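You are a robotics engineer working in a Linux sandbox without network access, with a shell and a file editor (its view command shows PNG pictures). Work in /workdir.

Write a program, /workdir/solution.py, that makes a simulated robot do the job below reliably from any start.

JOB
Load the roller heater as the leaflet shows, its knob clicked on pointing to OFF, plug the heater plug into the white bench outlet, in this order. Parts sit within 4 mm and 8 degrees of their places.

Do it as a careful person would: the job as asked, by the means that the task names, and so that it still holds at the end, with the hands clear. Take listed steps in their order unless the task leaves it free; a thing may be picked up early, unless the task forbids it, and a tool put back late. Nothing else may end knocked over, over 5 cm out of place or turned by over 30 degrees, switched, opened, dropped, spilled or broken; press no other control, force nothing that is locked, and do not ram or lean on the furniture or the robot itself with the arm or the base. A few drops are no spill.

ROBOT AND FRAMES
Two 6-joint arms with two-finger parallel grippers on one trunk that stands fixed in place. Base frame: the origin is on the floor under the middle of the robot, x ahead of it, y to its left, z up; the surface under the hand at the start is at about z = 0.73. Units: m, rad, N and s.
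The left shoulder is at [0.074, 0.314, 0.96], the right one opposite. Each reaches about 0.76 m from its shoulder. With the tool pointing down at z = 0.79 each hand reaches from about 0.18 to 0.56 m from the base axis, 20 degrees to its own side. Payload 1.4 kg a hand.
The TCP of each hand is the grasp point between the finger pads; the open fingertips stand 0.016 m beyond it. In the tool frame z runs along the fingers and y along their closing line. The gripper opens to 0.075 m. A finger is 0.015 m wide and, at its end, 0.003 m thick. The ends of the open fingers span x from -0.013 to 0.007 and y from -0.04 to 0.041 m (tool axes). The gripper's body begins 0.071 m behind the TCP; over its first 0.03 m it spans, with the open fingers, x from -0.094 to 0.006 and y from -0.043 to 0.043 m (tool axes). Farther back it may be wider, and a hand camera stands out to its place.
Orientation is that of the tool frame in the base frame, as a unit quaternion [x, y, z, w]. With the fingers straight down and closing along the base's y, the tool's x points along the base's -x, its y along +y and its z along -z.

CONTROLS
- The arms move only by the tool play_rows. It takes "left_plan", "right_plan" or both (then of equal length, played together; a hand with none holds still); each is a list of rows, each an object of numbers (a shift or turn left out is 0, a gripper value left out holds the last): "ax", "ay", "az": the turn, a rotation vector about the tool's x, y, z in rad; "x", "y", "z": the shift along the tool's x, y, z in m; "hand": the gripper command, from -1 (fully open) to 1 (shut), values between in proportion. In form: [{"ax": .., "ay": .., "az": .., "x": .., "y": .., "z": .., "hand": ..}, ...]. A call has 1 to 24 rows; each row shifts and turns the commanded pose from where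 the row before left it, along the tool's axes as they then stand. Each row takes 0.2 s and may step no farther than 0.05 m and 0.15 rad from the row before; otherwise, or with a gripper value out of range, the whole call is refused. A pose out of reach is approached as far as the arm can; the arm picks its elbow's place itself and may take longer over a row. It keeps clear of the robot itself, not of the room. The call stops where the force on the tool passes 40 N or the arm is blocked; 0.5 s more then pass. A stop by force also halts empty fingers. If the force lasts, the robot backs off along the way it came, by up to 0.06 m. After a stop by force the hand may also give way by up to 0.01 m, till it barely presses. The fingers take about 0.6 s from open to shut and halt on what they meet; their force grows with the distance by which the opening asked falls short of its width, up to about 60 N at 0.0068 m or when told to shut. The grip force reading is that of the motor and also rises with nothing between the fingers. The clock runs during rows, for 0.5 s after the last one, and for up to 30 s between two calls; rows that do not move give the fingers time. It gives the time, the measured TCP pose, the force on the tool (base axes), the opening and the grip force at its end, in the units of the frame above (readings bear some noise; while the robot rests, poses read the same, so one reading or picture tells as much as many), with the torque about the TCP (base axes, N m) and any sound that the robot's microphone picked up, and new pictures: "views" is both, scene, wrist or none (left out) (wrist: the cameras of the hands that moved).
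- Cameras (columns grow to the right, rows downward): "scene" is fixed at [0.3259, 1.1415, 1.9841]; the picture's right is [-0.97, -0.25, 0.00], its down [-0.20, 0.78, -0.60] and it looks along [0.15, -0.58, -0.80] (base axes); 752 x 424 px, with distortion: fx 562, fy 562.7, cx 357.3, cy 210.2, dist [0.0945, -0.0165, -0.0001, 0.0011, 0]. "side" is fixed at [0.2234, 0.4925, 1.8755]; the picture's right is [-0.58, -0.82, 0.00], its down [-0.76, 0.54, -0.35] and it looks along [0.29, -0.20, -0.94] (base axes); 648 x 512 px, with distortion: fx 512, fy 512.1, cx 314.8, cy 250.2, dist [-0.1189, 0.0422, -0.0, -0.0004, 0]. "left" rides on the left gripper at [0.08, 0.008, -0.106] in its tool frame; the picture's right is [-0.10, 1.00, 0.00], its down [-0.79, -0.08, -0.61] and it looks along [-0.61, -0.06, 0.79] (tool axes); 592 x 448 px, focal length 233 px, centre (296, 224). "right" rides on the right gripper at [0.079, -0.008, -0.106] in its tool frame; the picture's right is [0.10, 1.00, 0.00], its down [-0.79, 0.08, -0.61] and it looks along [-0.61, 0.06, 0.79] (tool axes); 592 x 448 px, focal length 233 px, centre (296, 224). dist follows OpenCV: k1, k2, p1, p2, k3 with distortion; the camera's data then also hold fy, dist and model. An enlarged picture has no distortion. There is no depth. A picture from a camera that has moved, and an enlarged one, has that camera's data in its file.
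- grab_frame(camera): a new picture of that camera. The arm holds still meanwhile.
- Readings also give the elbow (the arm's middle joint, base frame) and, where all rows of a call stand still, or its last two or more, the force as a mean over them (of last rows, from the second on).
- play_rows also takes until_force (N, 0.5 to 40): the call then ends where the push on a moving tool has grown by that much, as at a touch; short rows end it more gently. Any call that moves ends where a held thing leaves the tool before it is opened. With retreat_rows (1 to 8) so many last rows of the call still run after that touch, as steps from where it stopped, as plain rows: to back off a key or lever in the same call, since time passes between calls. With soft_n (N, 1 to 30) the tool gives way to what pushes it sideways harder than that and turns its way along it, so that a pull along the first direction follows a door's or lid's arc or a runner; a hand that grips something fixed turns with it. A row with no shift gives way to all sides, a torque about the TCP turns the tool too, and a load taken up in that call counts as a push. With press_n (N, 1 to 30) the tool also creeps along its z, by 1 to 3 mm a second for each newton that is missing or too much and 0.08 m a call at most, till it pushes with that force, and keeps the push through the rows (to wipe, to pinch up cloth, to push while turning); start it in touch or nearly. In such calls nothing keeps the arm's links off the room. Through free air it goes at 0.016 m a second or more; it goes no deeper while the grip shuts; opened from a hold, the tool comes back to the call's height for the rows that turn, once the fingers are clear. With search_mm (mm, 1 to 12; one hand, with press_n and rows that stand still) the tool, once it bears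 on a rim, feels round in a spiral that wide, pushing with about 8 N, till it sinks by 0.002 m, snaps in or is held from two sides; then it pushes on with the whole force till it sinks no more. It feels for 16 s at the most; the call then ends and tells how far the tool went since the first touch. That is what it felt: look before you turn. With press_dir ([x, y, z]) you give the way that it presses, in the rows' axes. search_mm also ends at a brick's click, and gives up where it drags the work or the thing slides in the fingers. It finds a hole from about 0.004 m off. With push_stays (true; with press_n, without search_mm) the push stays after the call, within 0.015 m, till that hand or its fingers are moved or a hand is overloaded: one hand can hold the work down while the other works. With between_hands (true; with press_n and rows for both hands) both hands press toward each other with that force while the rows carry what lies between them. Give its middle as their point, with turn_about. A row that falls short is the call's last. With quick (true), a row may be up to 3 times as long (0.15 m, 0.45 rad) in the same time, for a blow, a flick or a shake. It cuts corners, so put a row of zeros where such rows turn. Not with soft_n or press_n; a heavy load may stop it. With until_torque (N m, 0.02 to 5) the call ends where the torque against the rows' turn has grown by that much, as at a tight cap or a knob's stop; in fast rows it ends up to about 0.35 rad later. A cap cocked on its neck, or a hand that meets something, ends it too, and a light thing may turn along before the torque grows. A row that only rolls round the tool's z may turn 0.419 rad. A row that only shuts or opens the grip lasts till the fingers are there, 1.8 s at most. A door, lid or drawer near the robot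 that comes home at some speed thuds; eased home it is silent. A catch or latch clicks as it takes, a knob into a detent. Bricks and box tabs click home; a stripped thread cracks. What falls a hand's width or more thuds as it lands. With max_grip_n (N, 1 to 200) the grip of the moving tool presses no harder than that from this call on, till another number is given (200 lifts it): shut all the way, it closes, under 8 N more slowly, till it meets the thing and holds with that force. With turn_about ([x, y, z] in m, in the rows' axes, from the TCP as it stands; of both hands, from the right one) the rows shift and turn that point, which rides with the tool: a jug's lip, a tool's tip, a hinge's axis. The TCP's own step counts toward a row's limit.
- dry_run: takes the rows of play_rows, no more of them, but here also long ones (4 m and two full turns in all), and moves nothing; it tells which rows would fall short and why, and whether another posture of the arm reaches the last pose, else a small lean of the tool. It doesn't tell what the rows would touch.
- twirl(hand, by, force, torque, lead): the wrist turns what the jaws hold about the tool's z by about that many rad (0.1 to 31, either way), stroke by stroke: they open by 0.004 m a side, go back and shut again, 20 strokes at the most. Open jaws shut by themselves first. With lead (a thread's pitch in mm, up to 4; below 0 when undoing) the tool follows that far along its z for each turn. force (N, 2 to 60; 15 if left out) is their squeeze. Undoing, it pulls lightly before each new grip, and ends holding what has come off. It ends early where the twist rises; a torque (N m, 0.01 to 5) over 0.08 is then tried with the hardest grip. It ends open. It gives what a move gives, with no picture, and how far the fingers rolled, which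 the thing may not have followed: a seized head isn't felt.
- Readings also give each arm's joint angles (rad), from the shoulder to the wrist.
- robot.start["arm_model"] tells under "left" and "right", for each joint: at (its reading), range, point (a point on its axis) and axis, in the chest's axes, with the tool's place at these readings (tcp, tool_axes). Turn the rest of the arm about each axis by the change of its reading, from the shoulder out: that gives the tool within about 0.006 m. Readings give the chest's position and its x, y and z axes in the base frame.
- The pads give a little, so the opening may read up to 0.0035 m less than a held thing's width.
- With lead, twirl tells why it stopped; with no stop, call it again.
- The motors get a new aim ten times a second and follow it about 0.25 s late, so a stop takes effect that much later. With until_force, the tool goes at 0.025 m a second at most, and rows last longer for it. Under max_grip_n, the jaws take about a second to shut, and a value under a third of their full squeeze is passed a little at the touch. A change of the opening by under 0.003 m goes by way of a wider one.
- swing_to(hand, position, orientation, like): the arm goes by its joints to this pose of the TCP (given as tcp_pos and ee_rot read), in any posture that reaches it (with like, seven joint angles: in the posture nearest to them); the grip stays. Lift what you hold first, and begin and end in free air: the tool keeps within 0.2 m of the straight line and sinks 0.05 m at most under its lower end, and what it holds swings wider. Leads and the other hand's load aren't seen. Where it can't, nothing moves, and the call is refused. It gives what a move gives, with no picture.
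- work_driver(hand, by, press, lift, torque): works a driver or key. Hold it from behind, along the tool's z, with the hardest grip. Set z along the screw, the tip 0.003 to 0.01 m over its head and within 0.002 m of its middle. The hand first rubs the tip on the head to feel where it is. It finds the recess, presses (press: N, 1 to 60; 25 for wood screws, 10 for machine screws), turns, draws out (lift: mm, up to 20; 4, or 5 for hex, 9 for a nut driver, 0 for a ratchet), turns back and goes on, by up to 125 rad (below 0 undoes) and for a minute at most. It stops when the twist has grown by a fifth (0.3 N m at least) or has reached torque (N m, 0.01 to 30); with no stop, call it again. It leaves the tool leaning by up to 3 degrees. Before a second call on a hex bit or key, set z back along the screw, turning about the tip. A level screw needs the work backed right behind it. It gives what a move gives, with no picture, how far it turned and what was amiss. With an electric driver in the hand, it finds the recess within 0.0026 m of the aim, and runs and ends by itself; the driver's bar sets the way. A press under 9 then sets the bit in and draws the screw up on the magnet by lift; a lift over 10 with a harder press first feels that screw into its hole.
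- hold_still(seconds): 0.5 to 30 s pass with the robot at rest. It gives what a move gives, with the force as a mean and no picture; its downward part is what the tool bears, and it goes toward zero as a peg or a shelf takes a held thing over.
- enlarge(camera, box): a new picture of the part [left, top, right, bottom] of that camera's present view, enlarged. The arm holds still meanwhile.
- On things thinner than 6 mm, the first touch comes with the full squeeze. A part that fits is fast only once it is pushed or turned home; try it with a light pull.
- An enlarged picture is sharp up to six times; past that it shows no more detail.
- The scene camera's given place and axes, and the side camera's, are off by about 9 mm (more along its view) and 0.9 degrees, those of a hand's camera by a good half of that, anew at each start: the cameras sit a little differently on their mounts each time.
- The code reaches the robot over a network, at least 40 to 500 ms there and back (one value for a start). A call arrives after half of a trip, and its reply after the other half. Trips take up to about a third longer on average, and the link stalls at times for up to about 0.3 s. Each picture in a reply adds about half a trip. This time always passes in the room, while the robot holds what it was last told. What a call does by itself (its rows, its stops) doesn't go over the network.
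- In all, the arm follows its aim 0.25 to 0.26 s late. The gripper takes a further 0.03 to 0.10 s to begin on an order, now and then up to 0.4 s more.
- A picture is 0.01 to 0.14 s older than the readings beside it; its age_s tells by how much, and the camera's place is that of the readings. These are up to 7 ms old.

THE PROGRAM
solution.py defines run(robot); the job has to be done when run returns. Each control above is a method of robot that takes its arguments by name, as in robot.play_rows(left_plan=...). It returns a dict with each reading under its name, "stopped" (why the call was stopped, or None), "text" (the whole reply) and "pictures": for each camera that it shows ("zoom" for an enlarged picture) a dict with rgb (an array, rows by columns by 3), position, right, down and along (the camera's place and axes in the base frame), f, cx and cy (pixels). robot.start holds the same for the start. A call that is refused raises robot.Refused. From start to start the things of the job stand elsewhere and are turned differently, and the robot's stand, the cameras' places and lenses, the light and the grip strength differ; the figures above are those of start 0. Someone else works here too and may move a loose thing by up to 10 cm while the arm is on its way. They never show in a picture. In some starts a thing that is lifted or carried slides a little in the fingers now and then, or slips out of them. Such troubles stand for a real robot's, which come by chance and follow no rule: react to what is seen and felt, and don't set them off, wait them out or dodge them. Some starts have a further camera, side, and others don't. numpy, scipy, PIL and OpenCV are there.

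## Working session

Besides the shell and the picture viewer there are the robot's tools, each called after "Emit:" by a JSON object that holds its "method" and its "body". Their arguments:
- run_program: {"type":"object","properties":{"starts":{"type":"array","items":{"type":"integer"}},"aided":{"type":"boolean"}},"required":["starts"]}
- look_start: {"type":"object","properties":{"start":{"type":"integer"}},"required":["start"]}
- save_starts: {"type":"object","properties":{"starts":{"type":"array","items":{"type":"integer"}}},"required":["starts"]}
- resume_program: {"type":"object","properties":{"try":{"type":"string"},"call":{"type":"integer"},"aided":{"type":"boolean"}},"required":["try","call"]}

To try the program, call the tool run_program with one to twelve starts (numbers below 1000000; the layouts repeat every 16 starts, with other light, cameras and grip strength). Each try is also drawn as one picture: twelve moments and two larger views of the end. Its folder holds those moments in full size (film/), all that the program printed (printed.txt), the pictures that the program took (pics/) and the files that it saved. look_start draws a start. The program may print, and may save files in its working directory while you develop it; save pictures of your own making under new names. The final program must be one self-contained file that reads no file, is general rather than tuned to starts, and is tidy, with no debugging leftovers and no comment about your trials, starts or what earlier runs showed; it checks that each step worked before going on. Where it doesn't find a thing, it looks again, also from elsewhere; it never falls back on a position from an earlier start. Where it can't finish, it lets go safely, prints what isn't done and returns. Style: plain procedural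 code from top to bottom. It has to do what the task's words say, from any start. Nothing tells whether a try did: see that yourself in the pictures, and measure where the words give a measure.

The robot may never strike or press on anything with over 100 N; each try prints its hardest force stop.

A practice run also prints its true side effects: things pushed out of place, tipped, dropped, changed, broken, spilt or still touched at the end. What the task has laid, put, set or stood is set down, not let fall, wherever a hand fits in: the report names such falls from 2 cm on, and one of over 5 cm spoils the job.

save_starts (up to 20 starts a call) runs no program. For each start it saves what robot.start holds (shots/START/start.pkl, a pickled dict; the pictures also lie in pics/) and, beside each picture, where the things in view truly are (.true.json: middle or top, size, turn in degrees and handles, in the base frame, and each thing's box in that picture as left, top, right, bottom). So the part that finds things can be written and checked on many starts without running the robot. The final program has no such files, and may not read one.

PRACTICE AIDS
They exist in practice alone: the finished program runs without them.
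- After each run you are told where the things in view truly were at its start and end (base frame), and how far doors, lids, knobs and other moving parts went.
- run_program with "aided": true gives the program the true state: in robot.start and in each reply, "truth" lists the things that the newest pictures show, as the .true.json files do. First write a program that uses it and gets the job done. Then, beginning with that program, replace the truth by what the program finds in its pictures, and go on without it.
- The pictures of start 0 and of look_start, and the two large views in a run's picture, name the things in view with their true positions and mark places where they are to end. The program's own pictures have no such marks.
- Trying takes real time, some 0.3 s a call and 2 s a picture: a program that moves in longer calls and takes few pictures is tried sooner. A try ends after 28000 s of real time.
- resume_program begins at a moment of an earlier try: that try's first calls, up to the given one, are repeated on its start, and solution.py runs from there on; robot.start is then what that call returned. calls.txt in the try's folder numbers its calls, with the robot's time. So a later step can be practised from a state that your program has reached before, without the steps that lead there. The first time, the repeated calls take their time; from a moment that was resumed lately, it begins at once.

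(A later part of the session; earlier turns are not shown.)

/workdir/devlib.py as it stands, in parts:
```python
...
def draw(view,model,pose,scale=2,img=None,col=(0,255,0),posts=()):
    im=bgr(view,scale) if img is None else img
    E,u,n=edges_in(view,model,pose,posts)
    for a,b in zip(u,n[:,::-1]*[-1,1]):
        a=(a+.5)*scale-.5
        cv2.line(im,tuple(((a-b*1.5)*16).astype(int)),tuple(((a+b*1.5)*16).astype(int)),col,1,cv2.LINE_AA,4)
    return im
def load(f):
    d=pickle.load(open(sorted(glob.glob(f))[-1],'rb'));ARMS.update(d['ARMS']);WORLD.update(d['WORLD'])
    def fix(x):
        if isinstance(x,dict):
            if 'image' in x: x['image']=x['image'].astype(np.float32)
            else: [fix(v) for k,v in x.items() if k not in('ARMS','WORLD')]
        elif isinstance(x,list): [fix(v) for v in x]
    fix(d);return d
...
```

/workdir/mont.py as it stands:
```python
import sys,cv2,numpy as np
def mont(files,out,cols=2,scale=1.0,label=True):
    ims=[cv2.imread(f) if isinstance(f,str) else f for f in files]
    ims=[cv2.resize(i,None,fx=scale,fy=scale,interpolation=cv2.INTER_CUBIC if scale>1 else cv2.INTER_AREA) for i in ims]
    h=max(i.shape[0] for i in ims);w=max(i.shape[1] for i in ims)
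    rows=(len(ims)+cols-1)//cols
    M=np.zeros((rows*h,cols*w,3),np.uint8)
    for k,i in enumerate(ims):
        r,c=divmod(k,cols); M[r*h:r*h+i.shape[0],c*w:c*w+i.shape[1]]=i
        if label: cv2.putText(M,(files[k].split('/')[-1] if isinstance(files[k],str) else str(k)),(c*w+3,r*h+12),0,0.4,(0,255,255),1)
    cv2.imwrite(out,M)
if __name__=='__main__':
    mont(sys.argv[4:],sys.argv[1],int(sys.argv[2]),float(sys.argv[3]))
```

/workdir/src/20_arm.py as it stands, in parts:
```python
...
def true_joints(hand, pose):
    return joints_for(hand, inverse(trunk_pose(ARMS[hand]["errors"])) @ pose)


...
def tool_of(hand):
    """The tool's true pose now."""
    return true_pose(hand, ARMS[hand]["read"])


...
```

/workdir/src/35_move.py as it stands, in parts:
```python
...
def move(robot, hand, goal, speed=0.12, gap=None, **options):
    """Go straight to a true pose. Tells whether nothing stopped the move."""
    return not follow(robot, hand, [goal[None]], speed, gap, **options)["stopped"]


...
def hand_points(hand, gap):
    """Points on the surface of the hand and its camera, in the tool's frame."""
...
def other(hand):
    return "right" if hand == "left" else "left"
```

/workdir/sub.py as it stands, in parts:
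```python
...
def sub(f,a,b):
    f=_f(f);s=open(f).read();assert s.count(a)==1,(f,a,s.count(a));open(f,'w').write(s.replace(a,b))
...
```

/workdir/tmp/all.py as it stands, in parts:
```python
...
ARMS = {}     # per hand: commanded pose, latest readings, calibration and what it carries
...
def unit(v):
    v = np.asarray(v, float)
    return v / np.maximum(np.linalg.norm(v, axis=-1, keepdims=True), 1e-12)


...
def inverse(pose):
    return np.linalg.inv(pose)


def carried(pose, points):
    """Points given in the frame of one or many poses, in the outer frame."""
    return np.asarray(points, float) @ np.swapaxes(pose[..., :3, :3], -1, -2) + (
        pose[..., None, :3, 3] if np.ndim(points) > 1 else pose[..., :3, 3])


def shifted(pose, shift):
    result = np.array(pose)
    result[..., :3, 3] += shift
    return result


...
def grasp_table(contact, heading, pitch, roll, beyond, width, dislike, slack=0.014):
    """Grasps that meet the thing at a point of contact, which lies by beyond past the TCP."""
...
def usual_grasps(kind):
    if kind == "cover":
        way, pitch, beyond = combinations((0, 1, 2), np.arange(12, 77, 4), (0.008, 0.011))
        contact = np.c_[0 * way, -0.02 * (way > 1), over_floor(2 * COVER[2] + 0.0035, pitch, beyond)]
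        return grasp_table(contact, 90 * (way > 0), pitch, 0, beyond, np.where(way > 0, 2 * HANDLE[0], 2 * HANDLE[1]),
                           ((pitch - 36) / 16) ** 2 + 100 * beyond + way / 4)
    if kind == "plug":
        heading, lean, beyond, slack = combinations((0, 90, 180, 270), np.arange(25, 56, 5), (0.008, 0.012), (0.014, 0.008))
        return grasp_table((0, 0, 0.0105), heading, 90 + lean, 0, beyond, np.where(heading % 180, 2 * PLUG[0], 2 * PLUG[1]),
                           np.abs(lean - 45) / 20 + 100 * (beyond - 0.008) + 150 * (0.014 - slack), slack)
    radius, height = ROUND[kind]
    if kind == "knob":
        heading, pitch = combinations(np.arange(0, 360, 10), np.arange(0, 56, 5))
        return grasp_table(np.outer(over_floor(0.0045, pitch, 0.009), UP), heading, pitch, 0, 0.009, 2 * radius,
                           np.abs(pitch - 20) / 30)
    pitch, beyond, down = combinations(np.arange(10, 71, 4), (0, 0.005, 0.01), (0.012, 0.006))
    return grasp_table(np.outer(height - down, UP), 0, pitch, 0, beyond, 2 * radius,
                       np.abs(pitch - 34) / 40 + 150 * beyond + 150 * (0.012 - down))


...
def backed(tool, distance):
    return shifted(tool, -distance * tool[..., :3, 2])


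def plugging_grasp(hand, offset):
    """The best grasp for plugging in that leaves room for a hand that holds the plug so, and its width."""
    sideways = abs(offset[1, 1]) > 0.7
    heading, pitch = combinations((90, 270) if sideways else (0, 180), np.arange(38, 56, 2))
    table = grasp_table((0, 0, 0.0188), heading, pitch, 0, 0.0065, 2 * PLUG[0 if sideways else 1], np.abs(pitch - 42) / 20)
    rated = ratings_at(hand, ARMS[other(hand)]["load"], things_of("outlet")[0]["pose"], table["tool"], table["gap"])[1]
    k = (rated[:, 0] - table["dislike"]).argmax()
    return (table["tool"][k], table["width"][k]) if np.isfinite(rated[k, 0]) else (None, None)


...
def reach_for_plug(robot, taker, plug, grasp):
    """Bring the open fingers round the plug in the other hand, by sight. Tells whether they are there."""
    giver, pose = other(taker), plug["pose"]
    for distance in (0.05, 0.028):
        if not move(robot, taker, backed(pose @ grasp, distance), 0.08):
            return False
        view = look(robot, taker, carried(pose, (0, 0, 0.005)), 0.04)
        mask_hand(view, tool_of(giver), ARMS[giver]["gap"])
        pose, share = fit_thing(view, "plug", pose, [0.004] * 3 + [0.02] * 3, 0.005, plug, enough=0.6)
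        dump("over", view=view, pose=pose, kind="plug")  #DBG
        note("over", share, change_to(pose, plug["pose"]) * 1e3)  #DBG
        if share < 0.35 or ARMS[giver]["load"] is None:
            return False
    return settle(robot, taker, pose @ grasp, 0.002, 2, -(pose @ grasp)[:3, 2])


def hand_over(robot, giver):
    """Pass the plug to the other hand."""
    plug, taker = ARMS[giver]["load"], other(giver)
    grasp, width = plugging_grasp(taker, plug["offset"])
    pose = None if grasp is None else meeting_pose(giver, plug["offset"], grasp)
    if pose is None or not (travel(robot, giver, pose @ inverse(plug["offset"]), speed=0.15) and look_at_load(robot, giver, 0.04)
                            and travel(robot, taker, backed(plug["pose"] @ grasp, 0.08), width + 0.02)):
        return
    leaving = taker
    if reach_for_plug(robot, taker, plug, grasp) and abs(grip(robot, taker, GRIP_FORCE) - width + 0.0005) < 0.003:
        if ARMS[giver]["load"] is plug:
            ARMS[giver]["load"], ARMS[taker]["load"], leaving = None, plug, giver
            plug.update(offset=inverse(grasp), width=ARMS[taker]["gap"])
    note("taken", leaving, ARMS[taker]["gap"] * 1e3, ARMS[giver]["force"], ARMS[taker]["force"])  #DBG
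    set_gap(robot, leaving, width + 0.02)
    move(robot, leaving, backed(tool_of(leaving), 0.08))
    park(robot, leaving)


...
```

```bash
cd /workdir; cat build.py harness.py ex/full.py ex/f1.py devlib.py summ.py lg.sh; grep -n -A45 "meeting" runs/029_start224/log.txt | cut -c1-170 | head -70
```

```text
"""build.py EXPERIMENT.py [STATE.pkl]  -> solution.py for practice;  build.py final -> the clean program"""
import sys,glob,re,pickle,base64,zlib
src=''.join(open(f).read() for f in sorted(glob.glob('/workdir/src/*.py')))
if sys.argv[1]=='final':
    out=''.join(l for l in src.splitlines(True) if '#DBG' not in l).rstrip()+'\n'
else:
    out=src.replace('def run(robot):','def run_job(robot):')+open('/workdir/harness.py').read()
    if len(sys.argv)>2:
        d=pickle.load(open(sys.argv[2],'rb'));d={k:d[k] for k in('ARMS','WORLD','n')}
        out+='import base64,zlib\n_S=_pk.loads(zlib.decompress(base64.b64decode(%r)))\n'%base64.b64encode(zlib.compress(pickle.dumps(d)))
        out+='def restore():\n    ARMS.update(_S["ARMS"]);WORLD.update(_S["WORLD"]);_LOG["n"]=_S["n"]\n'
    out+=open(sys.argv[1]).read()+'''
def run(robot):
    import traceback
    try: experiment(_Spy(robot))
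    except Exception: note(traceback.format_exc()); print(traceback.format_exc()[-600:])
    note("end")
'''
compile(out,'solution.py','exec');open('/workdir/solution.py','w').write(out)
# ---- development harness
import pickle as _pk, time as _time
np.set_printoptions(precision=2, suppress=True, linewidth=200)
_LOG = {"t": 0.0, "n": 0, "truth": None}
def note(*a):
    with open("log.txt", "a") as f:
        print("%6.1f #%d c%.0f" % (_LOG["t"], _LOG["n"], _time.process_time()), *[round(float(x), 4) if isinstance(x, (float, np.floating)) else x for x in a], file=f)
def _light(x):
    if isinstance(x, dict): return {k: (np.round(v).astype(np.uint8) if k == "image" else _light(v)) for k, v in x.items()}
    if isinstance(x, list): return [_light(v) for v in x]
    return x
def dump(tag, **data):
    data = _light(data); data.update(ARMS=ARMS, WORLD=WORLD, truth=_LOG["truth"], n=_LOG["n"])
    _pk.dump(data, open("d%04d_%s.pkl" % (_LOG["n"], tag), "wb"))
class _Spy:
    def __init__(self, robot): self._r = robot; self.start = robot.start; self.Refused = robot.Refused
    def __getattr__(self, name):
        f = getattr(self._r, name)
        def call(**k):
            r = f(**k); _LOG["n"] += 1; _LOG["t"] = r.get("time_s", _LOG["t"]); _LOG["truth"] = r.get("truth", _LOG["truth"]); _LOG["reply"] = r
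            extra = [l for l in r["text"].split("\n") if not l.startswith(("left_", "right_", "time_s", "chest", "left joints", "right joints")) and l.strip() and "stops so far" not in l]
            if name not in ("grab_frame", "enlarge") and extra: note("  text:", " | ".join(extra)[:330])
            return r
        return call
def experiment(robot):
    run_job(robot)

def experiment(robot):
    restore();take_readings(robot.start)
    for t in WORLD["things"]:
        if t["kind"]!="outlet": t["pose"]=grounded(t["kind"],t["pose"])
    fetch_from_behind(robot)
    dump("state")
import glob,pickle,json,sys,time
def _load():
    s=''.join(open(f).read() for f in sorted(glob.glob('/workdir/src/*.py')))
    open('/workdir/tmp/all.py','w').write(s)
    return compile(s,'/workdir/tmp/all.py','exec')
exec(_load())
from mont import mont
np.set_printoptions(precision=3,suppress=True,linewidth=200)
TR=pickle.load(open('/workdir/truth.pkl','rb'))
VERB=True
def note(*a):
    if VERB: print(*[round(x,4) if isinstance(x,float) else x for x in a])
def dump(*a,**k): pass
def loadlog(d): return pickle.load(open(d+'/log.pkl','rb'))
def start_of(s): return pickle.load(open(f'/workdir/shots/{s%16}/start.pkl','rb'))
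def read_of(r,h): return pose_at(r[h+"_tcp_pos"],Rotation.from_quat(r[h+"_ee_rot"]).as_rotvec())
def bgr(view,scale=1): return cv2.resize(np.clip(view['image'][...,::-1],0,255).astype(np.uint8),None,fx=scale,fy=scale,interpolation=cv2.INTER_CUBIC)
def draw(view,model,pose,scale=2,img=None,col=(0,255,0),posts=()):
    im=bgr(view,scale) if img is None else img
    E,u,n=edges_in(view,model,pose,posts)
    for a,b in zip(u,n[:,::-1]*[-1,1]):
        a=(a+.5)*scale-.5
        cv2.line(im,tuple(((a-b*1.5)*16).astype(int)),tuple(((a+b*1.5)*16).astype(int)),col,1,cv2.LINE_AA,4)
    return im
def load(f):
    d=pickle.load(open(sorted(glob.glob(f))[-1],'rb'));ARMS.update(d['ARMS']);WORLD.update(d['WORLD'])
    def fix(x):
        if isinstance(x,dict):
            if 'image' in x: x['image']=x['image'].astype(np.float32)
            else: [fix(v) for k,v in x.items() if k not in('ARMS','WORLD')]
        elif isinstance(x,list): [fix(v) for v in x]
    fix(d);return d
def truth(s,name): return [t for t in TR[s%16] if name in t['name']]
def sub(f,a,b):
    f='/workdir/src/'+f if '/' not in f else f
    s=open(f).read();assert s.count(a)==1,(f,a,s.count(a));open(f,'w').write(s.replace(a,b))
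def shape_fit(groups,make,H,names,reaches=(8,6,4,3,2,2),sig=.003,faint=2.):
    """groups: dicts view,pose,spread ; make(H)->model whose row count doesn't depend on small changes of H"""
    H=dict(H)
    for g in groups: g.setdefault('start',g['pose'])
    for reach in reaches:
        M=make(H);Ms=[make({**H,k:H[k]+1e-6}) for k in names];As=np.eye(len(names))/sig**2;bs=np.zeros(len(names))
        for g in groups:
            v=g['view'];pose,g['share'],A=fit_edges([v],M,g['pose'],g['spread'],(reach,),g.get('posts',()),faint=faint);g['pose']=pose
            if g['share']<.15: continue
            eye=carried(inverse(pose),v['pose'][:3,3]);E=M(eye);rows,u,n=edges_in(v,M,pose,g.get('posts',()))
            keys={tuple(r):i for i,r in enumerate(E)};idx=[keys[tuple(r)] for r in rows]
            off,st=nearest_edges(v,u,n,rows[:,9],reach);X=carried(pose,rows[:,:3])
            G=np.stack([((project(v,X+1e-5*e)-u)*n).sum(1)/1e-5 for e in np.eye(3)],1)
            Js=[]
            for m in Ms:
                E2=m(eye);Js.append((G*((E2[idx,:3]-rows[:,:3])@pose[:3,:3].T)).sum(1)/1e-6 if len(E2)==len(E) else np.zeros(len(rows)))
            Js=np.stack(Js,1);Js[np.abs(Js)>5e4]=0;J=np.hstack([G,np.cross(X-pose[:3,3],G),Js]);s=max(.5,reach/3)
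            w=np.clip((st-faint)/(3*faint),0,1)/(1+(off/s)**2)**2/(2*s)**2
            A=J.T@(J*w[:,None]);b=J.T@(w*off);P=np.diag(1/np.array(g['spread'])**2);A[:6,:6]+=P;b[:6]-=P@change_to(pose,g['start'])
            K=np.linalg.solve(A[:6,:6],A[:6,6:]);As+=A[6:,6:]-A[6:,:6]@K;bs+=b[6:]-K.T@b[:6]
        for k,x in zip(names,np.linalg.solve(As,bs)): H[k]+=x
    print(np.round([g['share'] for g in groups],2),{k:round(float(H[k])*1e3,2) for k in names})
    return H
def closeups(name):
    for s in (2,9,12,15):
        d=load(f'runs/009_start{s}/d*close.pkl')
        for v in d['close'][name]:
            if v: yield s,v
def crop(im,v,c,r,scale):
    u=project(v,c)*scale;h=int(r*v['f']/np.linalg.norm(c-v['pose'][:3,3])*scale);im=np.pad(im,((h,h),(h,h),(0,0)));x,y=np.clip(u.astype(int),0,np.array(im.shape[1::-1])-2*h)
    return cv2.resize(im[y:y+2*h,x:x+2*h],(300,300),interpolation=cv2.INTER_AREA)[::-1,::-1]
def layout(s):
    begin(start_of(s));WORLD.update(pickle.load(open('/workdir/tmp/lay.pkl','rb'))[s])
"""summ.py RUN_GLOB : short account of runs"""
import sys,glob,re,collections
for r in sorted(glob.glob('runs/'+sys.argv[1]+'*')):
    try: L=open(r+'/log.txt').read().splitlines()
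    except OSError: continue
    sh=collections.defaultdict(list);odd=[];cnt=collections.Counter();kind='';sit=0
    for l in L:
        w=l.split()
        if len(w)<4 or not w[1].startswith('#'): odd.append(l[:150]);continue
        k=w[3];cnt[k]+=1;nums=[float(x) for x in re.findall(r'-?\d+\.?\d*(?:e-?\d+)?',' '.join(w[4:]))]
        if k in('hover','load','heater','sits','over','outlet','plugged'): sh[k].append(nums[0])
        if k=='approach': kind=w[5]
        bad=(k in('lost','no','refused','astray','crept','search') or k=='text:' and 'changed by as much' not in l or k=='relay' and nums[:1]<[-3] or k=='approach' and ('inf' in l or nums[3]<-3)
           or k=='hover' and (nums[0]<.6 or max(map(abs,nums[1:]))>6) or k=='load' and (nums[0]<.6 and kind!='cover' or max(map(abs,nums[1:4]))>4 or max(map(abs,nums[4:7]))>90) or k=='heater' and nums[0]<.5
           or k=='sits' and (nums[0]<.6 or max(map(abs,nums[1:4]))>2.3) or k=='lower' and nums[3]-1e3*nums[0]>6 or k=='tool_for' and 'inf' in l or k=='grip' and abs(nums[0]-nums[1])>2.5
           or k in('pushed','plugged') or k=='feel' and 'f' in sys.argv[2:])
        if bad: odd.append(w[0]+' '+w[1]+' '+kind+': '+re.sub(r'\s+',' ',' '.join(w[3:]))[:130])
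    print('==',r,L[-1].split()[:3],{k:(len(v),round(min(v),2)) for k,v in sh.items()},'relays',cnt['relay'],'feel',cnt['feel'])
    last=None
    for o in odd:
        key=o.split(':',1)[-1][:12]
        if key!=last or 'all' in sys.argv: print('  ',o)
        last=key
#!/bin/bash
# lg.sh RUN PATTERN
grep -h "${2:-.}" runs/$1*/log.txt | sed 's/^ *[0-9.]* //; s/ c[0-9]* / /; s/  */ /g; s/\[ /[/g' | cut -c1-${3:-170}
433: 973.4 #582 c95 meeting 0.1138 [0.53 0.01 0.9 ] [ 0.07  0.97 -0.24]
434- 985.2 #586 c96 load 0.5833 [-0.91  0.56 -1.56  1.24 -2.36  8.77] 25.4
435- 993.2 #590 c96 over 0.6441 [  0.59  -2.11  -2.82   1.83   6.54 -12.15]
436- 996.1 #593 c96 over 0.7077 [  0.49  -2.27  -3.58   7.99   9.09 -16.7 ]
437- 997.8 #594 c96 settle left 0 [ -7.35 -10.81 -11.37  14.6   22.14 -20.8 ]
438- 997.8 #594 c96 taken left 47.7 [ 0.1 -2.5 -0.3] [1.5 3.2 0.9]
439:1005.5 #597 c96 meeting 0.1138 [0.53 0.01 0.9 ] [ 0.07  0.97 -0.24]
440-1008.1 #600 c97 load 0.5902 [-0.2   0.1   0.4   8.25 -4.46  0.75] 25.4
441-1016.3 #604 c97 over 0.6667 [  0.3   -2.83  -2.75   5.    14.78 -19.09]
442-1019.2 #607 c97 over 0.7077 [  0.24  -2.69  -3.17   4.77  15.49 -23.72]
443-1020.9 #608 c97 settle left 0 [ -8.11 -12.36  -9.73   9.33  14.78 -25.58]
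444-1020.9 #608 c97 taken left 48.3 [-0.3 -2.   0.7] [-0.5  2.3  0.2]
445:1028.8 #611 c97 meeting 0.1138 [0.53 0.01 0.9 ] [ 0.06  0.97 -0.23]
446-1031.5 #614 c98 load 0.5574 [-0.05  0.03  0.1   2.07 -1.31  0.54] 25.4
447-1039.7 #618 c98 over 0.7115 [  0.32  -2.73  -2.64   4.84  12.36 -17.63]
448-1042.5 #621 c98 over 0.7231 [  0.16  -2.59  -2.98   5.09  12.67 -25.93]
449-1044.2 #622 c98 settle left 0 [ -7.12 -12.2   -9.19   8.81  14.3  -23.78]
450-1044.2 #622 c98 taken left 48.1 [-0.2 -2.9 -0.6] [0.7 3.7 1.2]
451:1051.9 #625 c98 meeting 0.1138 [0.53 0.01 0.9 ] [ 0.06  0.97 -0.23]
452-1054.6 #628 c99 load 0.5574 [-0.03  0.01  0.03  1.25  0.1   0.51] 25.4
453-1062.7 #632 c99 over 0.6852 [  0.33  -3.1   -2.77   2.98  13.32 -18.68]
454-1065.7 #635 c99 over 0.6923 [ -0.05  -2.97  -3.28   3.83  13.94 -25.99]
455-1067.4 #636 c99 settle left 0 [ -8.17 -11.39 -12.15  15.13  14.19 -22.04]
456-1067.4 #636 c99 taken left 48.1 [ 0.9 -4.4  0.2] [-1.6  3.8  2.4]
457:1075.1 #639 c99 meeting 0.1138 [0.53 0.01 0.9 ] [ 0.06  0.97 -0.23]
458-1077.7 #642 c100 load 0.5738 [-0.03 -0.03 -0.03 -2.39  1.91 -0.78] 25.4
459-1086.2 #646 c100 over 0.6923 [  0.23  -2.64  -2.7    7.19  11.33 -18.85]
460-1089.1 #649 c100 over 0.7077 [  0.3   -3.14  -2.77   5.48  13.9  -23.74]
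461-1090.9 #650 c100 settle left 0 [ -8.53 -11.53 -10.42  17.63  19.41 -25.01]
462-1090.9 #650 c100 taken left 48.1 [-0.4 -3.  -1. ] [1.6 3.6 1. ]
463:1098.6 #653 c101 meeting 0.1138 [0.53 0.01 0.9 ] [ 0.06  0.97 -0.23]
464-1101.3 #656 c101 load 0.5625 [-1.    0.14  1.18  2.43 49.48 -0.78] 25.4
465-1109.5 #660 c101 over 0.5763 [ 0.95 -5.22 -2.45  3.51 10.3  22.53]
466-1113.0 #663 c101 over 0.7188 [ 0.31 -5.06 -2.39  7.74 16.81 23.76]
467-1114.8 #664 c102 settle left 0 [-2.28 -2.73 -1.11  0.67  7.78 -5.6 ]
468-1116.4 #665 c102 settle left 1 [-0.66 -1.79  0.49 -0.05  3.43 -4.71]
469-1118.3 #666 c102 taken right 27.4 [-0.9 -0.9 -1.2] [0.7 0.9 0.6]
470-1142.5 #675 c102 load 0.7966 [ 1.34 -0.34 -0.48  8.7  35.68 -0.39] 27.0
471-1142.5 #675 c102 outlet 0.7327 [ 4.14  3.52 -0.53  3.47  4.68  0.47]
472-1144.4 #676 c102 settle left 0 [ 1.32  1.99 -3.25 -3.57 -4.29  0.9 ]
473-1146.0 #677 c102 settle left 1 [ 1.46  0.45  0.88 -1.27 -1.3  -1.42]
474-1147.6 #678 c102 settle left 2 [ 0.02 -0.62 -0.01 -0.67 -1.67 -3.1 ]
475-1149.1 #679 c102 feel [0. 0.] [  2.78  -0.61  15.99  -4.4  -10.54   2.63] [-3.3  1.1  2. ]
476-1150.4 #680 c102 pushed 6 [ 3.09 -0.13  7.77  5.89 -9.32 -0.38] [ 5.9 -3.2  1.5]
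477-1157.8 #682 c102   text: stopped in row 6 (left hand): the force on the tool changed by as much as was asked; the commanded pose now lies on the row's line, as far al
478-1157.8 #682 c102 resync left stopped in row 6 (left hand): the force on the tool changed by as much as was asked; the commanded pose now lies on the row's line, as fa
479-1157.8 #682 c102 pushed 16 [  2.35  -3.24   0.85   2.13 -24.34  -2.75] [0.6 0.7 2.4]
480-1164.7 #684 c102   text: stopped in row 7 (left hand): the force on the tool changed by as much as was asked; the commanded pose now lies on the row's line, as far al
481-1164.7 #684 c102 resync left stopped in row 7 (left hand): the force on the tool changed by as much as was asked; the commanded pose now lies on the row's line, as fa
482-1164.7 #684 c102 pushed 18 [  2.41  -3.02  -0.03   1.13 -32.78  -4.95] [-0.4  0.5  0.2]
483-1172.7 #686 c102   text: heard: snap | stopped in row 7 (left hand): the force on the tool changed by as much as was asked; the commanded pose now lies on the row's l
484-1172.7 #686 c102 resync left stopped in row 7 (left hand): the force on the tool changed by as much as was asked; the commanded pose now lies on the row's line, as fa
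485-1172.7 #686 c102 pushed 22 [  2.43  -3.06  -2.93   6.25 -40.09  -1.56] [ 1.5 -0.7 -0.8]
486-1178.3 #691 c102 plugged 0.7791 0.1592
487-1185.5 #693 c102 renew [ 1.64 -1.54  7.58 20.19  8.05 -0.6 ]
488-1186.4 #694 c102 renewed [ 0.14 -1.04  1.78  5.41  1.62 -0.04]
489-1186.4 #694 c103 end
```

```bash
cd /workdir; ls runs/029_start224 | tail -40 | tr '\n' ' '; cat > t48.py <<'E'
exec(open('devlib.py').read())
ims=[]
for n in ('0593','0663'):
    d=load(f'runs/029_start224/d{n}_over.pkl')
    v=d['view'];ims.append(cv2.resize(draw(v,plug_edges,d['pose'],1),(500,500)))
    plug=ARMS['right']['load'];g,w=plugging_grasp('left',plug['offset'])
    giver=inverse(plug['offset'])
    print('grasp',g,w,'\ngiver',giver)
    A=carried(giver,hand_points('right',ARMS['right']['gap']))
    for back in (0.028,0.018,0.01,0):
        B=carried(backed(g,back),hand_points('left',w+0.02))
        D=np.linalg.norm(A[:,None]-B[None],axis=2);i,j=np.unravel_index(D.argmin(),D.shape)
        print(back,D.min(),A[i]*1e3,B[j]*1e3)
    print('tool R',tool_of('right'),'\nL',tool_of('left'))
    print('joints',true_joints('left',d['pose']@g),true_joints('right',tool_of('right')))
cv2.imwrite('tmp/a.png',np.hstack(ims))
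E
python t48.py; sed -n '590,597p' runs/029_start224/calls.txt | cut -c1-300
```

```text
d0574_sits.pkl d0574_state.pkl d0578_hover.pkl d0582_state.pkl d0586_load.pkl d0590_over.pkl d0593_over.pkl d0597_state.pkl d0600_load.pkl d0604_over.pkl d0607_over.pkl d0611_state.pkl d0614_load.pkl d0618_over.pkl d0621_over.pkl d0625_state.pkl d0628_load.pkl d0632_over.pkl d0635_over.pkl d0639_state.pkl d0642_load.pkl d0646_over.pkl d0649_over.pkl d0653_state.pkl d0656_load.pkl d0660_over.pkl d0663_over.pkl d0670_state.pkl d0675_load.pkl d0675_outlet.pkl d0678_aim.pkl d0689_state.pkl d0691_plugged.pkl d0691_state.pkl film film.png log.txt pics printed.txt solution.py grasp [[ 0.     1.    -0.     0.   ]
 [ 0.695 -0.    -0.719  0.005]
 [-0.719  0.    -0.695  0.023]
 [ 0.     0.     0.     1.   ]] 0.0276 
giver [[-0.705 -0.005 -0.709  0.006]
 [ 0.009 -1.    -0.001  0.   ]
 [-0.709 -0.007  0.705  0.007]
 [ 0.     0.     0.     1.   ]]
0.028 0.010840851573836642 [29.583 20.269 17.237] [26.8   17.476 27.335]
0.018 0.005006362626817364 [29.545 12.979 17.185] [26.8   10.282 20.389]
0.01 0.004689400842203268 [29.545 12.979 17.185] [27.537  9.563 19.694]
0 0.0035687481797379403 [ 29.41  -12.42   17.005] [ 26.8   -10.307  15.797]
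tool R [[ 0.651 -0.033  0.758  0.521]
 [-0.74  -0.25   0.625  0.018]
 [ 0.168 -0.968 -0.187  0.896]
 [ 0.     0.     0.     1.   ]] 
L [[-0.037 -0.996 -0.085  0.534]
 [-0.528  0.092 -0.844  0.057]
 [ 0.848  0.014 -0.53   0.913]
 [ 0.     0.     0.     1.   ]]
joints [-0.213  1.052  2.069  0.882 -1.002 -1.78 ] [ 0.678  0.748  1.004 -1.116  0.012 -1.736]
grasp [[ 0.     1.    -0.     0.   ]
 [ 0.695 -0.    -0.719  0.005]
 [-0.719  0.    -0.695  0.023]
 [ 0.     0.     0.     1.   ]] 0.0276 
giver [[-0.737  0.003 -0.676  0.007]
 [ 0.008 -1.    -0.013  0.001]
 [-0.676 -0.015  0.737  0.004]
 [ 0.     0.     0.     1.   ]]
0.028 0.013405701759657187 [17.388 17.888 15.569] [23.8   17.476 27.335]
0.018 0.008090330075179208 [30.358 13.372 13.812] [26.8   10.282 20.389]
0.01 0.007553863602742228 [30.358 13.372 13.812] [27.537  9.563 19.694]
0 0.004665925749101788 [ 30.428 -12.025  13.419] [ 26.8   -10.307  15.797]
tool R [[ 0.642 -0.053  0.765  0.521]
 [-0.747 -0.267  0.609  0.012]
 [ 0.172 -0.962 -0.211  0.89 ]
 [ 0.     0.     0.     1.   ]] 
L [[-0.041 -0.993 -0.108  0.535]
 [-0.516  0.114 -0.849  0.05 ]
 [ 0.856  0.021 -0.517  0.898]
 [ 0.     0.     0.     1.   ]]
joints [-0.222  1.092  2.108  0.888 -1.019 -1.773] [ 0.674  0.748  1.    -1.097 -0.    -1.738]
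590 993.3 s enlarge
591 994.9 s play_rows
592 996.1 s hold_still
593 996.2 s enlarge
594 997.8 s play_rows
595 998.6 s play_rows
596 1000.6 s play_rows
597 1005.5 s play_rows
```

View /workdir/tmp/a.png

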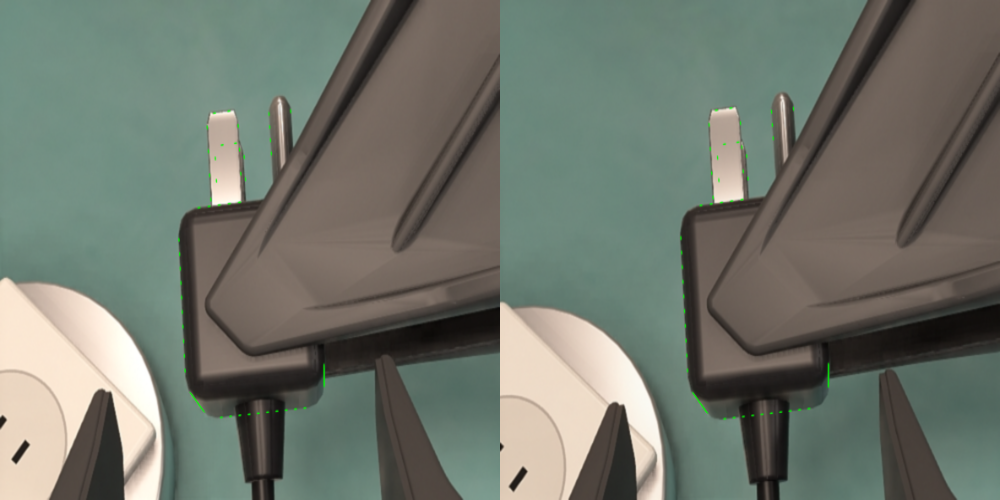

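```bash
cd /workdir; cat sub.py; python - <<'E'
from sub import *
sub('55','grasp_table((0, 0, 0.0105), heading, 90 + lean','grasp_table((0, 0, 0.008), heading, 90 + lean')
sub('80','''    giver, pose = other(taker), plug["pose"]
    for distance in (0.05, 0.028):
        if not move(robot, taker, backed(pose @ grasp, distance), 0.08):
''','''    giver, pose = other(taker), plug["pose"]
    way_out = unit(0.5 * pose[:3, 2] - (pose @ grasp)[:3, 2])
    for distance in (0.05, 0.028):
        if not move(robot, taker, shifted(pose @ grasp, distance * way_out), 0.08):
''')
sub('80','0.002, 2, -(pose @ grasp)[:3, 2])','0.002, 2, way_out)')
sub('80','def plugging_grasp(hand, offset):','def plugging_grasp(hand, offset, height):')
sub('80','grasp_table((0, 0, 0.0188), heading','grasp_table((0, 0, height), heading')
sub('80','''def hand_over(robot, giver):
    """Pass the plug to the other hand."""
    plug, taker = ARMS[giver]["load"], other(giver)
    grasp, width = plugging_grasp(taker, plug["offset"])
''','''def hand_over(robot, giver):
    """Pass the plug to the other hand, which after each failure keeps a little farther from the giver's fingers."""
    plug, taker = ARMS[giver]["load"], other(giver)
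    grasp, width = plugging_grasp(taker, plug["offset"], 0.0188 + 0.001 * min(plug.get("offers", 0), 3))
    plug["offers"] = plug.get("offers", 0) + 1
''')
E
python build.py ex/full.py
```

```text
import glob
def _f(f): return glob.glob('/workdir/src/'+f+'*')[0] if '/' not in f else f
def sub(f,a,b):
    f=_f(f);s=open(f).read();assert s.count(a)==1,(f,a,s.count(a));open(f,'w').write(s.replace(a,b))
def redef(f,name,new):
    """replace the top-level function name by new text"""
    import re
    f=_f(f);s=open(f).read();m=re.search(r'^def '+name+r'\(.*?(?=^\S|\Z)',s,re.S|re.M);assert m,name
    open(f,'w').write(s[:m.start()]+(new.strip('\n')+'\n\n\n' if new.strip() else '')+s[m.end():])
```

Emit:
{"method": "run_program", "body": {"starts": [247,248,254,245,251,252]}}

```text
start 247: the program ran to its end; ended at 994 s after 534 calls; force stops 0; side effects: none; picture: runs/030_start247/film.png
truly, at the start (base frame, m): large heated roller middle [0.378, 0.239, 0.761], turned 96.0 degrees; large heated roller middle [0.397, 0.166, 0.761], turned 124.0 degrees; large heated roller middle [0.518, 0.016, 0.761], turned 27.0 degrees; large heated roller middle [0.502, -0.215, 0.761], turned 153.0 degrees; medium heated roller middle [0.378, 0.073, 0.761], turned -1.0 degrees; medium heated roller middle [0.432, 0.043, 0.761], turned -63.0 degrees; medium heated roller middle [0.419, -0.099, 0.761], turned 129.0 degrees; medium heated roller middle [0.441, 0.42, 0.761], turned -33.0 degrees; small heated roller middle [0.423, -0.186, 0.761], turned 52.0 degrees; small heated roller middle [0.484, -0.087, 0.761], turned 170.0 degrees; small heated roller middle [0.465, -0.008, 0.761], turned -65.0 degrees; small heated roller middle [0.424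, -0.033, 0.761], turned 118.0 degrees; small heated roller middle [0.384, -0.262, 0.761], turned -89.0 degrees; roller pin pot middle [0.574, 0.446, 0.752], turned -94.0 degrees; clear roller cover middle [0.651, 0.64, 0.779], turned -83.0 degrees; heat knob middle [0.484, 0.378, 0.739], turned -112.0 degrees
truly, at the end (base frame, m): large heated roller middle [0.628, 0.157, 0.803], turned 98.0 degrees; large heated roller middle [0.639, 0.211, 0.803], turned 123.0 degrees; large heated roller middle [0.649, 0.266, 0.803], turned 25.0 degrees; large heated roller middle [0.659, 0.319, 0.803], turned 162.0 degrees; medium heated roller middle [0.586, 0.221, 0.803], turned 17.0 degrees; medium heated roller middle [0.595, 0.275, 0.803], turned -34.0 degrees; medium heated roller middle [0.605, 0.329, 0.803], turned 178.0 degrees; medium heated roller middle [0.575, 0.166, 0.803], turned -65.0 degrees; small heated roller middle [0.552, 0.298, 0.803], turned 91.0 degrees; small heated roller middle [0.545, 0.256, 0.803], turned -161.0 degrees; small heated roller middle [0.528, 0.171, 0.803], turned -78.0 degrees; small heated roller middle [0.537, 0.214, 0.803], turned 136.0 degrees; small heated roller middle [0.56, 0.341, 0.803], turned -41.0 degrees; roller pin pot middle [0.612, 0.09, 0.774], turned -95.0 degrees; clear roller cover middle [0.595, 0.246, 0.815], turned -100.0 degrees; heat knob middle [0.524, 0.107, 0.775], turned -100.0 degrees
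The heater is loaded and plugged in.

start 248: the program ran to its end; ended at 1082 s after 500 calls; force stops 0; side effects: none; picture: runs/030_start248/film.png
truly, at the start (base frame, m): large heated roller middle [0.459, 0.346, 0.761], turned 177.0 degrees; large heated roller middle [0.402, 0.06, 0.761], turned 6.0 degrees; large heated roller middle [0.687, 0.092, 0.761], turned 43.0 degrees; large heated roller middle [0.511, 0.048, 0.761], turned -140.0 degrees; medium heated roller middle [0.685, -0.169, 0.761], turned 67.0 degrees; medium heated roller middle [0.39, -0.086, 0.761], turned 54.0 degrees; medium heated roller middle [0.361, -0.156, 0.761], turned -59.0 degrees; medium heated roller middle [0.505, 0.417, 0.761], turned -25.0 degrees; small heated roller middle [0.481, -0.036, 0.761], turned -66.0 degrees; small heated roller middle [0.423, 0.127, 0.761], turned -8.0 degrees; small heated roller middle [0.389, 0.258, 0.761], turned 16.0 degrees; small heated roller middle [0.44, -0.198, 0.761], turned -159.0 degrees; small heated roller middle [0.436, 0.229, 0.761], turned -37.0 degrees; roller pin pot middle [0.457, 0.454, 0.752], turned 116.0 degrees; clear roller cover middle [0.568, 0.66, 0.779], turned -92.0 degrees; heat knob middle [0.385, 0.362, 0.739], turned 123.0 degrees
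truly, at the end (base frame, m): large heated roller middle [0.629, 0.227, 0.803], turned 156.0 degrees; large heated roller middle [0.638, 0.281, 0.803], turned 15.0 degrees; large heated roller middle [0.659, 0.39, 0.803], turned 32.0 degrees; large heated roller middle [0.649, 0.336, 0.803], turned -131.0 degrees; medium heated roller middle [0.606, 0.4, 0.803], turned 127.0 degrees; medium heated roller middle [0.585, 0.292, 0.803], turned 94.0 degrees; medium heated roller middle [0.595, 0.346, 0.803], turned -10.0 degrees; medium heated roller middle [0.576, 0.237, 0.803], turned -26.0 degrees; small heated roller middle [0.552, 0.37, 0.803], turned -36.0 degrees; small heated roller middle [0.544, 0.327, 0.803], turned 11.0 degrees; small heated roller middle [0.528, 0.243, 0.803], turned 15.0 degrees; small heated roller middle [0.559, 0.411, 0.803], turned -119.0 degrees; small heated roller middle [0.537, 0.285, 0.803], turned -39.0 degrees; roller pin pot middle [0.612, 0.16, 0.774], turned 105.0 degrees; clear roller cover middle [0.594, 0.317, 0.815], turned -100.0 degrees; heat knob middle [0.524, 0.177, 0.775], turned -103.0 degrees
The heater is loaded and plugged in.

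start 254: the program ran to its end; ended at 555 s after 262 calls; force stops 0; side effects: none; picture: runs/030_start254/film.png
truly, at the start (base frame, m): large heated roller middle [0.449, -0.087, 0.761], turned -82.0 degrees; large heated roller middle [0.399, 0.068, 0.761], turned -102.0 degrees; large heated roller middle [0.441, 0.253, 0.761], turned -166.0 degrees; large heated roller middle [0.481, -0.173, 0.761], turned -21.0 degrees; medium heated roller middle [0.388, -0.284, 0.761], turned 45.0 degrees; medium heated roller middle [0.363, -0.062, 0.761], turned 136.0 degrees; medium heated roller middle [0.32, -0.17, 0.761], turned -4.0 degrees; medium heated roller middle [0.781, 0.141, 0.761], turned 104.0 degrees; small heated roller middle [0.395, -0.209, 0.761], turned 153.0 degrees; small heated roller middle [0.495, 0.062, 0.761], turned -77.0 degrees; small heated roller middle [0.598, -0.291, 0.761], turned 57.0 degrees; small heated roller middle [0.388, -0.113, 0.761], turned -109.0 degrees; small heated roller middle [0.402, 0.164, 0.761], turned -126.0 degrees; roller pin pot middle [0.457, 0.365, 0.752], turned 82.0 degrees; clear roller cover middle [0.605, 0.566, 0.779], turned -127.0 degrees; heat knob middle [0.44, 0.474, 0.739], turned 53.0 degrees
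truly, at the end (base frame, m): large heated roller middle [0.648, 0.266, 0.803], turned -43.0 degrees; large heated roller middle [0.638, 0.211, 0.803], turned -95.0 degrees; large heated roller middle [0.628, 0.157, 0.803], turned -167.0 degrees; large heated roller middle [0.658, 0.319, 0.803], turned 18.0 degrees; medium heated roller middle [0.596, 0.275, 0.803], turned 104.0 degrees; medium heated roller middle [0.575, 0.167, 0.803], turned 175.0 degrees; medium heated roller middle [0.586, 0.221, 0.803], turned 45.0 degrees; medium heated roller middle [0.812, 0.172, 0.744], turned 138.0 degrees; small heated roller middle [0.395, -0.209, 0.761], turned 153.0 degrees; small heated roller middle [0.495, 0.062, 0.761], turned -77.0 degrees; small heated roller middle [0.598, -0.291, 0.761], turned 57.0 degrees; small heated roller middle [0.388, -0.113, 0.761], turned -109.0 degrees; small heated roller middle [0.402, 0.164, 0.761], turned -126.0 degrees; roller pin pot middle [0.457, 0.365, 0.752], turned 82.0 degrees; clear roller cover middle [0.605, 0.566, 0.779], turned -127.0 degrees; heat knob middle [0.44, 0.474, 0.739], turned 53.0 degrees
Not in place: medium roller, small roller, small roller, small roller, small roller, small roller, knob, pot, cover, plug

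start 245: the program ran to its end; ended at 973 s after 559 calls; force stops 0; side effects: none; picture: runs/030_start245/film.png
truly, at the start (base frame, m): large heated roller middle [0.381, 0.25, 0.761], turned -34.0 degrees; large heated roller middle [0.412, -0.173, 0.761], turned -62.0 degrees; large heated roller middle [0.719, 0.15, 0.761], turned -103.0 degrees; large heated roller middle [0.362, -0.049, 0.761], turned -24.0 degrees; medium heated roller middle [0.494, 0.031, 0.761], turned -172.0 degrees; medium heated roller middle [0.44, 0.309, 0.761], turned -7.0 degrees; medium heated roller middle [0.289, 0.129, 0.761], turned -162.0 degrees; medium heated roller middle [0.4, 0.028, 0.761], turned -22.0 degrees; small heated roller middle [0.394, 0.352, 0.761], turned 170.0 degrees; small heated roller middle [0.47, -0.259, 0.761], turned 161.0 degrees; small heated roller middle [0.357, 0.19, 0.761], turned 43.0 degrees; small heated roller middle [0.321, -0.172, 0.761], turned -38.0 degrees; small heated roller middle [0.564, -0.257, 0.761], turned -40.0 degrees; roller pin pot middle [0.498, 0.527, 0.752], turned 145.0 degrees; clear roller cover middle [0.607, 0.651, 0.779], turned 132.0 degrees; heat knob middle [0.454, 0.449, 0.739], turned -20.0 degrees
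truly, at the end (base frame, m): large heated roller middle [0.593, 0.192, 0.803], turned -21.0 degrees; large heated roller middle [0.613, 0.301, 0.803], turned 41.0 degrees; large heated roller middle [0.623, 0.355, 0.803], turned -130.0 degrees; large heated roller middle [0.604, 0.246, 0.803], turned 9.0 degrees; medium heated roller middle [0.57, 0.365, 0.803], turned -150.0 degrees; medium heated roller middle [0.54, 0.202, 0.803], turned -14.0 degrees; medium heated roller middle [0.55, 0.257, 0.803], turned -110.0 degrees; medium heated roller middle [0.56, 0.31, 0.803], turned 10.0 degrees; small heated roller middle [0.493, 0.207, 0.803], turned 153.0 degrees; small heated roller middle [0.516, 0.334, 0.803], turned -155.0 degrees; small heated roller middle [0.501, 0.249, 0.803], turned 47.0 degrees; small heated roller middle [0.509, 0.292, 0.803], turned 15.0 degrees; small heated roller middle [0.525, 0.377, 0.803], turned 26.0 degrees; roller pin pot middle [0.576, 0.125, 0.774], turned 128.0 degrees; clear roller cover middle [0.57, 0.281, 0.818], turned 79.0 degrees; heat knob middle [0.488, 0.142, 0.775], turned -98.0 degrees
Not in place: cover, plug

start 251: the program ran to its end; ended at 892 s after 482 calls; force stops 0; side effects: none; picture: runs/030_start251/film.png
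truly, at the start (base frame, m): large heated roller middle [0.585, -0.285, 0.761], turned 70.0 degrees; large heated roller middle [0.501, -0.248, 0.761], turned -162.0 degrees; large heated roller middle [0.455, -0.016, 0.761], turned 27.0 degrees; large heated roller middle [0.395, -0.05, 0.761], turned 134.0 degrees; medium heated roller middle [0.403, 0.028, 0.761], turned -86.0 degrees; medium heated roller middle [0.534, 0.002, 0.761], turned 134.0 degrees; medium heated roller middle [0.445, -0.097, 0.761], turned 117.0 degrees; medium heated roller middle [0.479, 0.349, 0.761], turned -47.0 degrees; small heated roller middle [0.405, 0.318, 0.761], turned 3.0 degrees; small heated roller middle [0.427, 0.12, 0.761], turned -100.0 degrees; small heated roller middle [0.36, 0.107, 0.761], turned 112.0 degrees; small heated roller middle [0.337, -0.078, 0.761], turned -58.0 degrees; small heated roller middle [0.377, -0.169, 0.761], turned 17.0 degrees; roller pin pot middle [0.424, 0.47, 0.752], turned 93.0 degrees; clear roller cover middle [0.625, 0.566, 0.779], turned -131.0 degrees; heat knob middle [0.394, 0.193, 0.739], turned -31.0 degrees
truly, at the end (base frame, m): large heated roller middle [0.658, 0.319, 0.803], turned 108.0 degrees; large heated roller middle [0.649, 0.265, 0.803], turned -133.0 degrees; large heated roller middle [0.629, 0.157, 0.803], turned 76.0 degrees; large heated roller middle [0.638, 0.211, 0.803], turned 173.0 degrees; medium heated roller middle [0.585, 0.221, 0.803], turned -67.0 degrees; medium heated roller middle [0.596, 0.275, 0.803], turned 153.0 degrees; medium heated roller middle [0.606, 0.329, 0.803], turned 157.0 degrees; medium heated roller middle [0.575, 0.166, 0.803], turned -68.0 degrees; small heated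 roller middle [0.528, 0.172, 0.803], turned -8.0 degrees; small heated roller middle [0.536, 0.214, 0.803], turned -91.0 degrees; small heated roller middle [0.544, 0.256, 0.803], turned 121.0 degrees; small heated roller middle [0.552, 0.299, 0.803], turned -20.0 degrees; small heated roller middle [0.56, 0.341, 0.803], turned 65.0 degrees; roller pin pot middle [0.611, 0.09, 0.774], turned 82.0 degrees; clear roller cover middle [0.594, 0.247, 0.815], turned -100.0 degrees; heat knob middle [0.524, 0.107, 0.775], turned -98.0 degrees
The heater is loaded and plugged in.

start 252: the program ran to its end; ended at 1027 s after 497 calls; force stops 0; side effects: none; picture: runs/030_start252/film.png
truly, at the start (base frame, m): large heated roller middle [0.397, 0.197, 0.761], turned 118.0 degrees; large heated roller middle [0.382, -0.221, 0.761], turned 163.0 degrees; large heated roller middle [0.654, -0.176, 0.761], turned 82.0 degrees; large heated roller middle [0.486, 0.053, 0.761], turned -37.0 degrees; medium heated roller middle [0.465, -0.048, 0.761], turned 175.0 degrees; medium heated roller middle [0.45, 0.323, 0.761], turned -20.0 degrees; medium heated roller middle [0.418, -0.159, 0.761], turned 130.0 degrees; medium heated roller middle [0.338, 0.042, 0.761], turned -148.0 degrees; small heated roller middle [0.501, -0.084, 0.761], turned 122.0 degrees; small heated roller middle [0.553, -0.211, 0.761], turned -104.0 degrees; small heated roller middle [0.386, 0.085, 0.761], turned -38.0 degrees; small heated roller middle [0.525, -0.137, 0.761], turned 140.0 degrees; small heated roller middle [0.385, -0.121, 0.761], turned 140.0 degrees; roller pin pot middle [0.423, 0.493, 0.752], turned 139.0 degrees; clear roller cover middle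 [0.584, 0.652, 0.779], turned 59.0 degrees; heat knob middle [0.428, 0.389, 0.739], turned 61.0 degrees
truly, at the end (base frame, m): large heated roller middle [0.629, 0.228, 0.803], turned 129.0 degrees; large heated roller middle [0.648, 0.336, 0.803], turned -148.0 degrees; large heated roller middle [0.658, 0.39, 0.803], turned 131.0 degrees; large heated roller middle [0.638, 0.282, 0.803], turned -51.0 degrees; medium heated roller middle [0.596, 0.346, 0.803], turned -155.0 degrees; medium heated roller middle [0.576, 0.237, 0.803], turned -30.0 degrees; medium heated roller middle [0.606, 0.4, 0.803], turned 170.0 degrees; medium heated roller middle [0.585, 0.292, 0.803], turned -119.0 degrees; small heated roller middle [0.537, 0.285, 0.803], turned 152.0 degrees; small heated roller middle [0.559, 0.411, 0.803], turned -64.0 degrees; small heated roller middle [0.529, 0.243, 0.803], turned -17.0 degrees; small heated roller middle [0.552, 0.369, 0.803], turned 171.0 degrees; small heated roller middle [0.544, 0.327, 0.803], turned 180.0 degrees; roller pin pot middle [0.612, 0.161, 0.774], turned 129.0 degrees; clear roller cover middle [0.594, 0.318, 0.815], turned -100.0 degrees; heat knob middle [0.524, 0.177, 0.775], turned -98.0 degrees
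The heater is loaded and plugged in.
```

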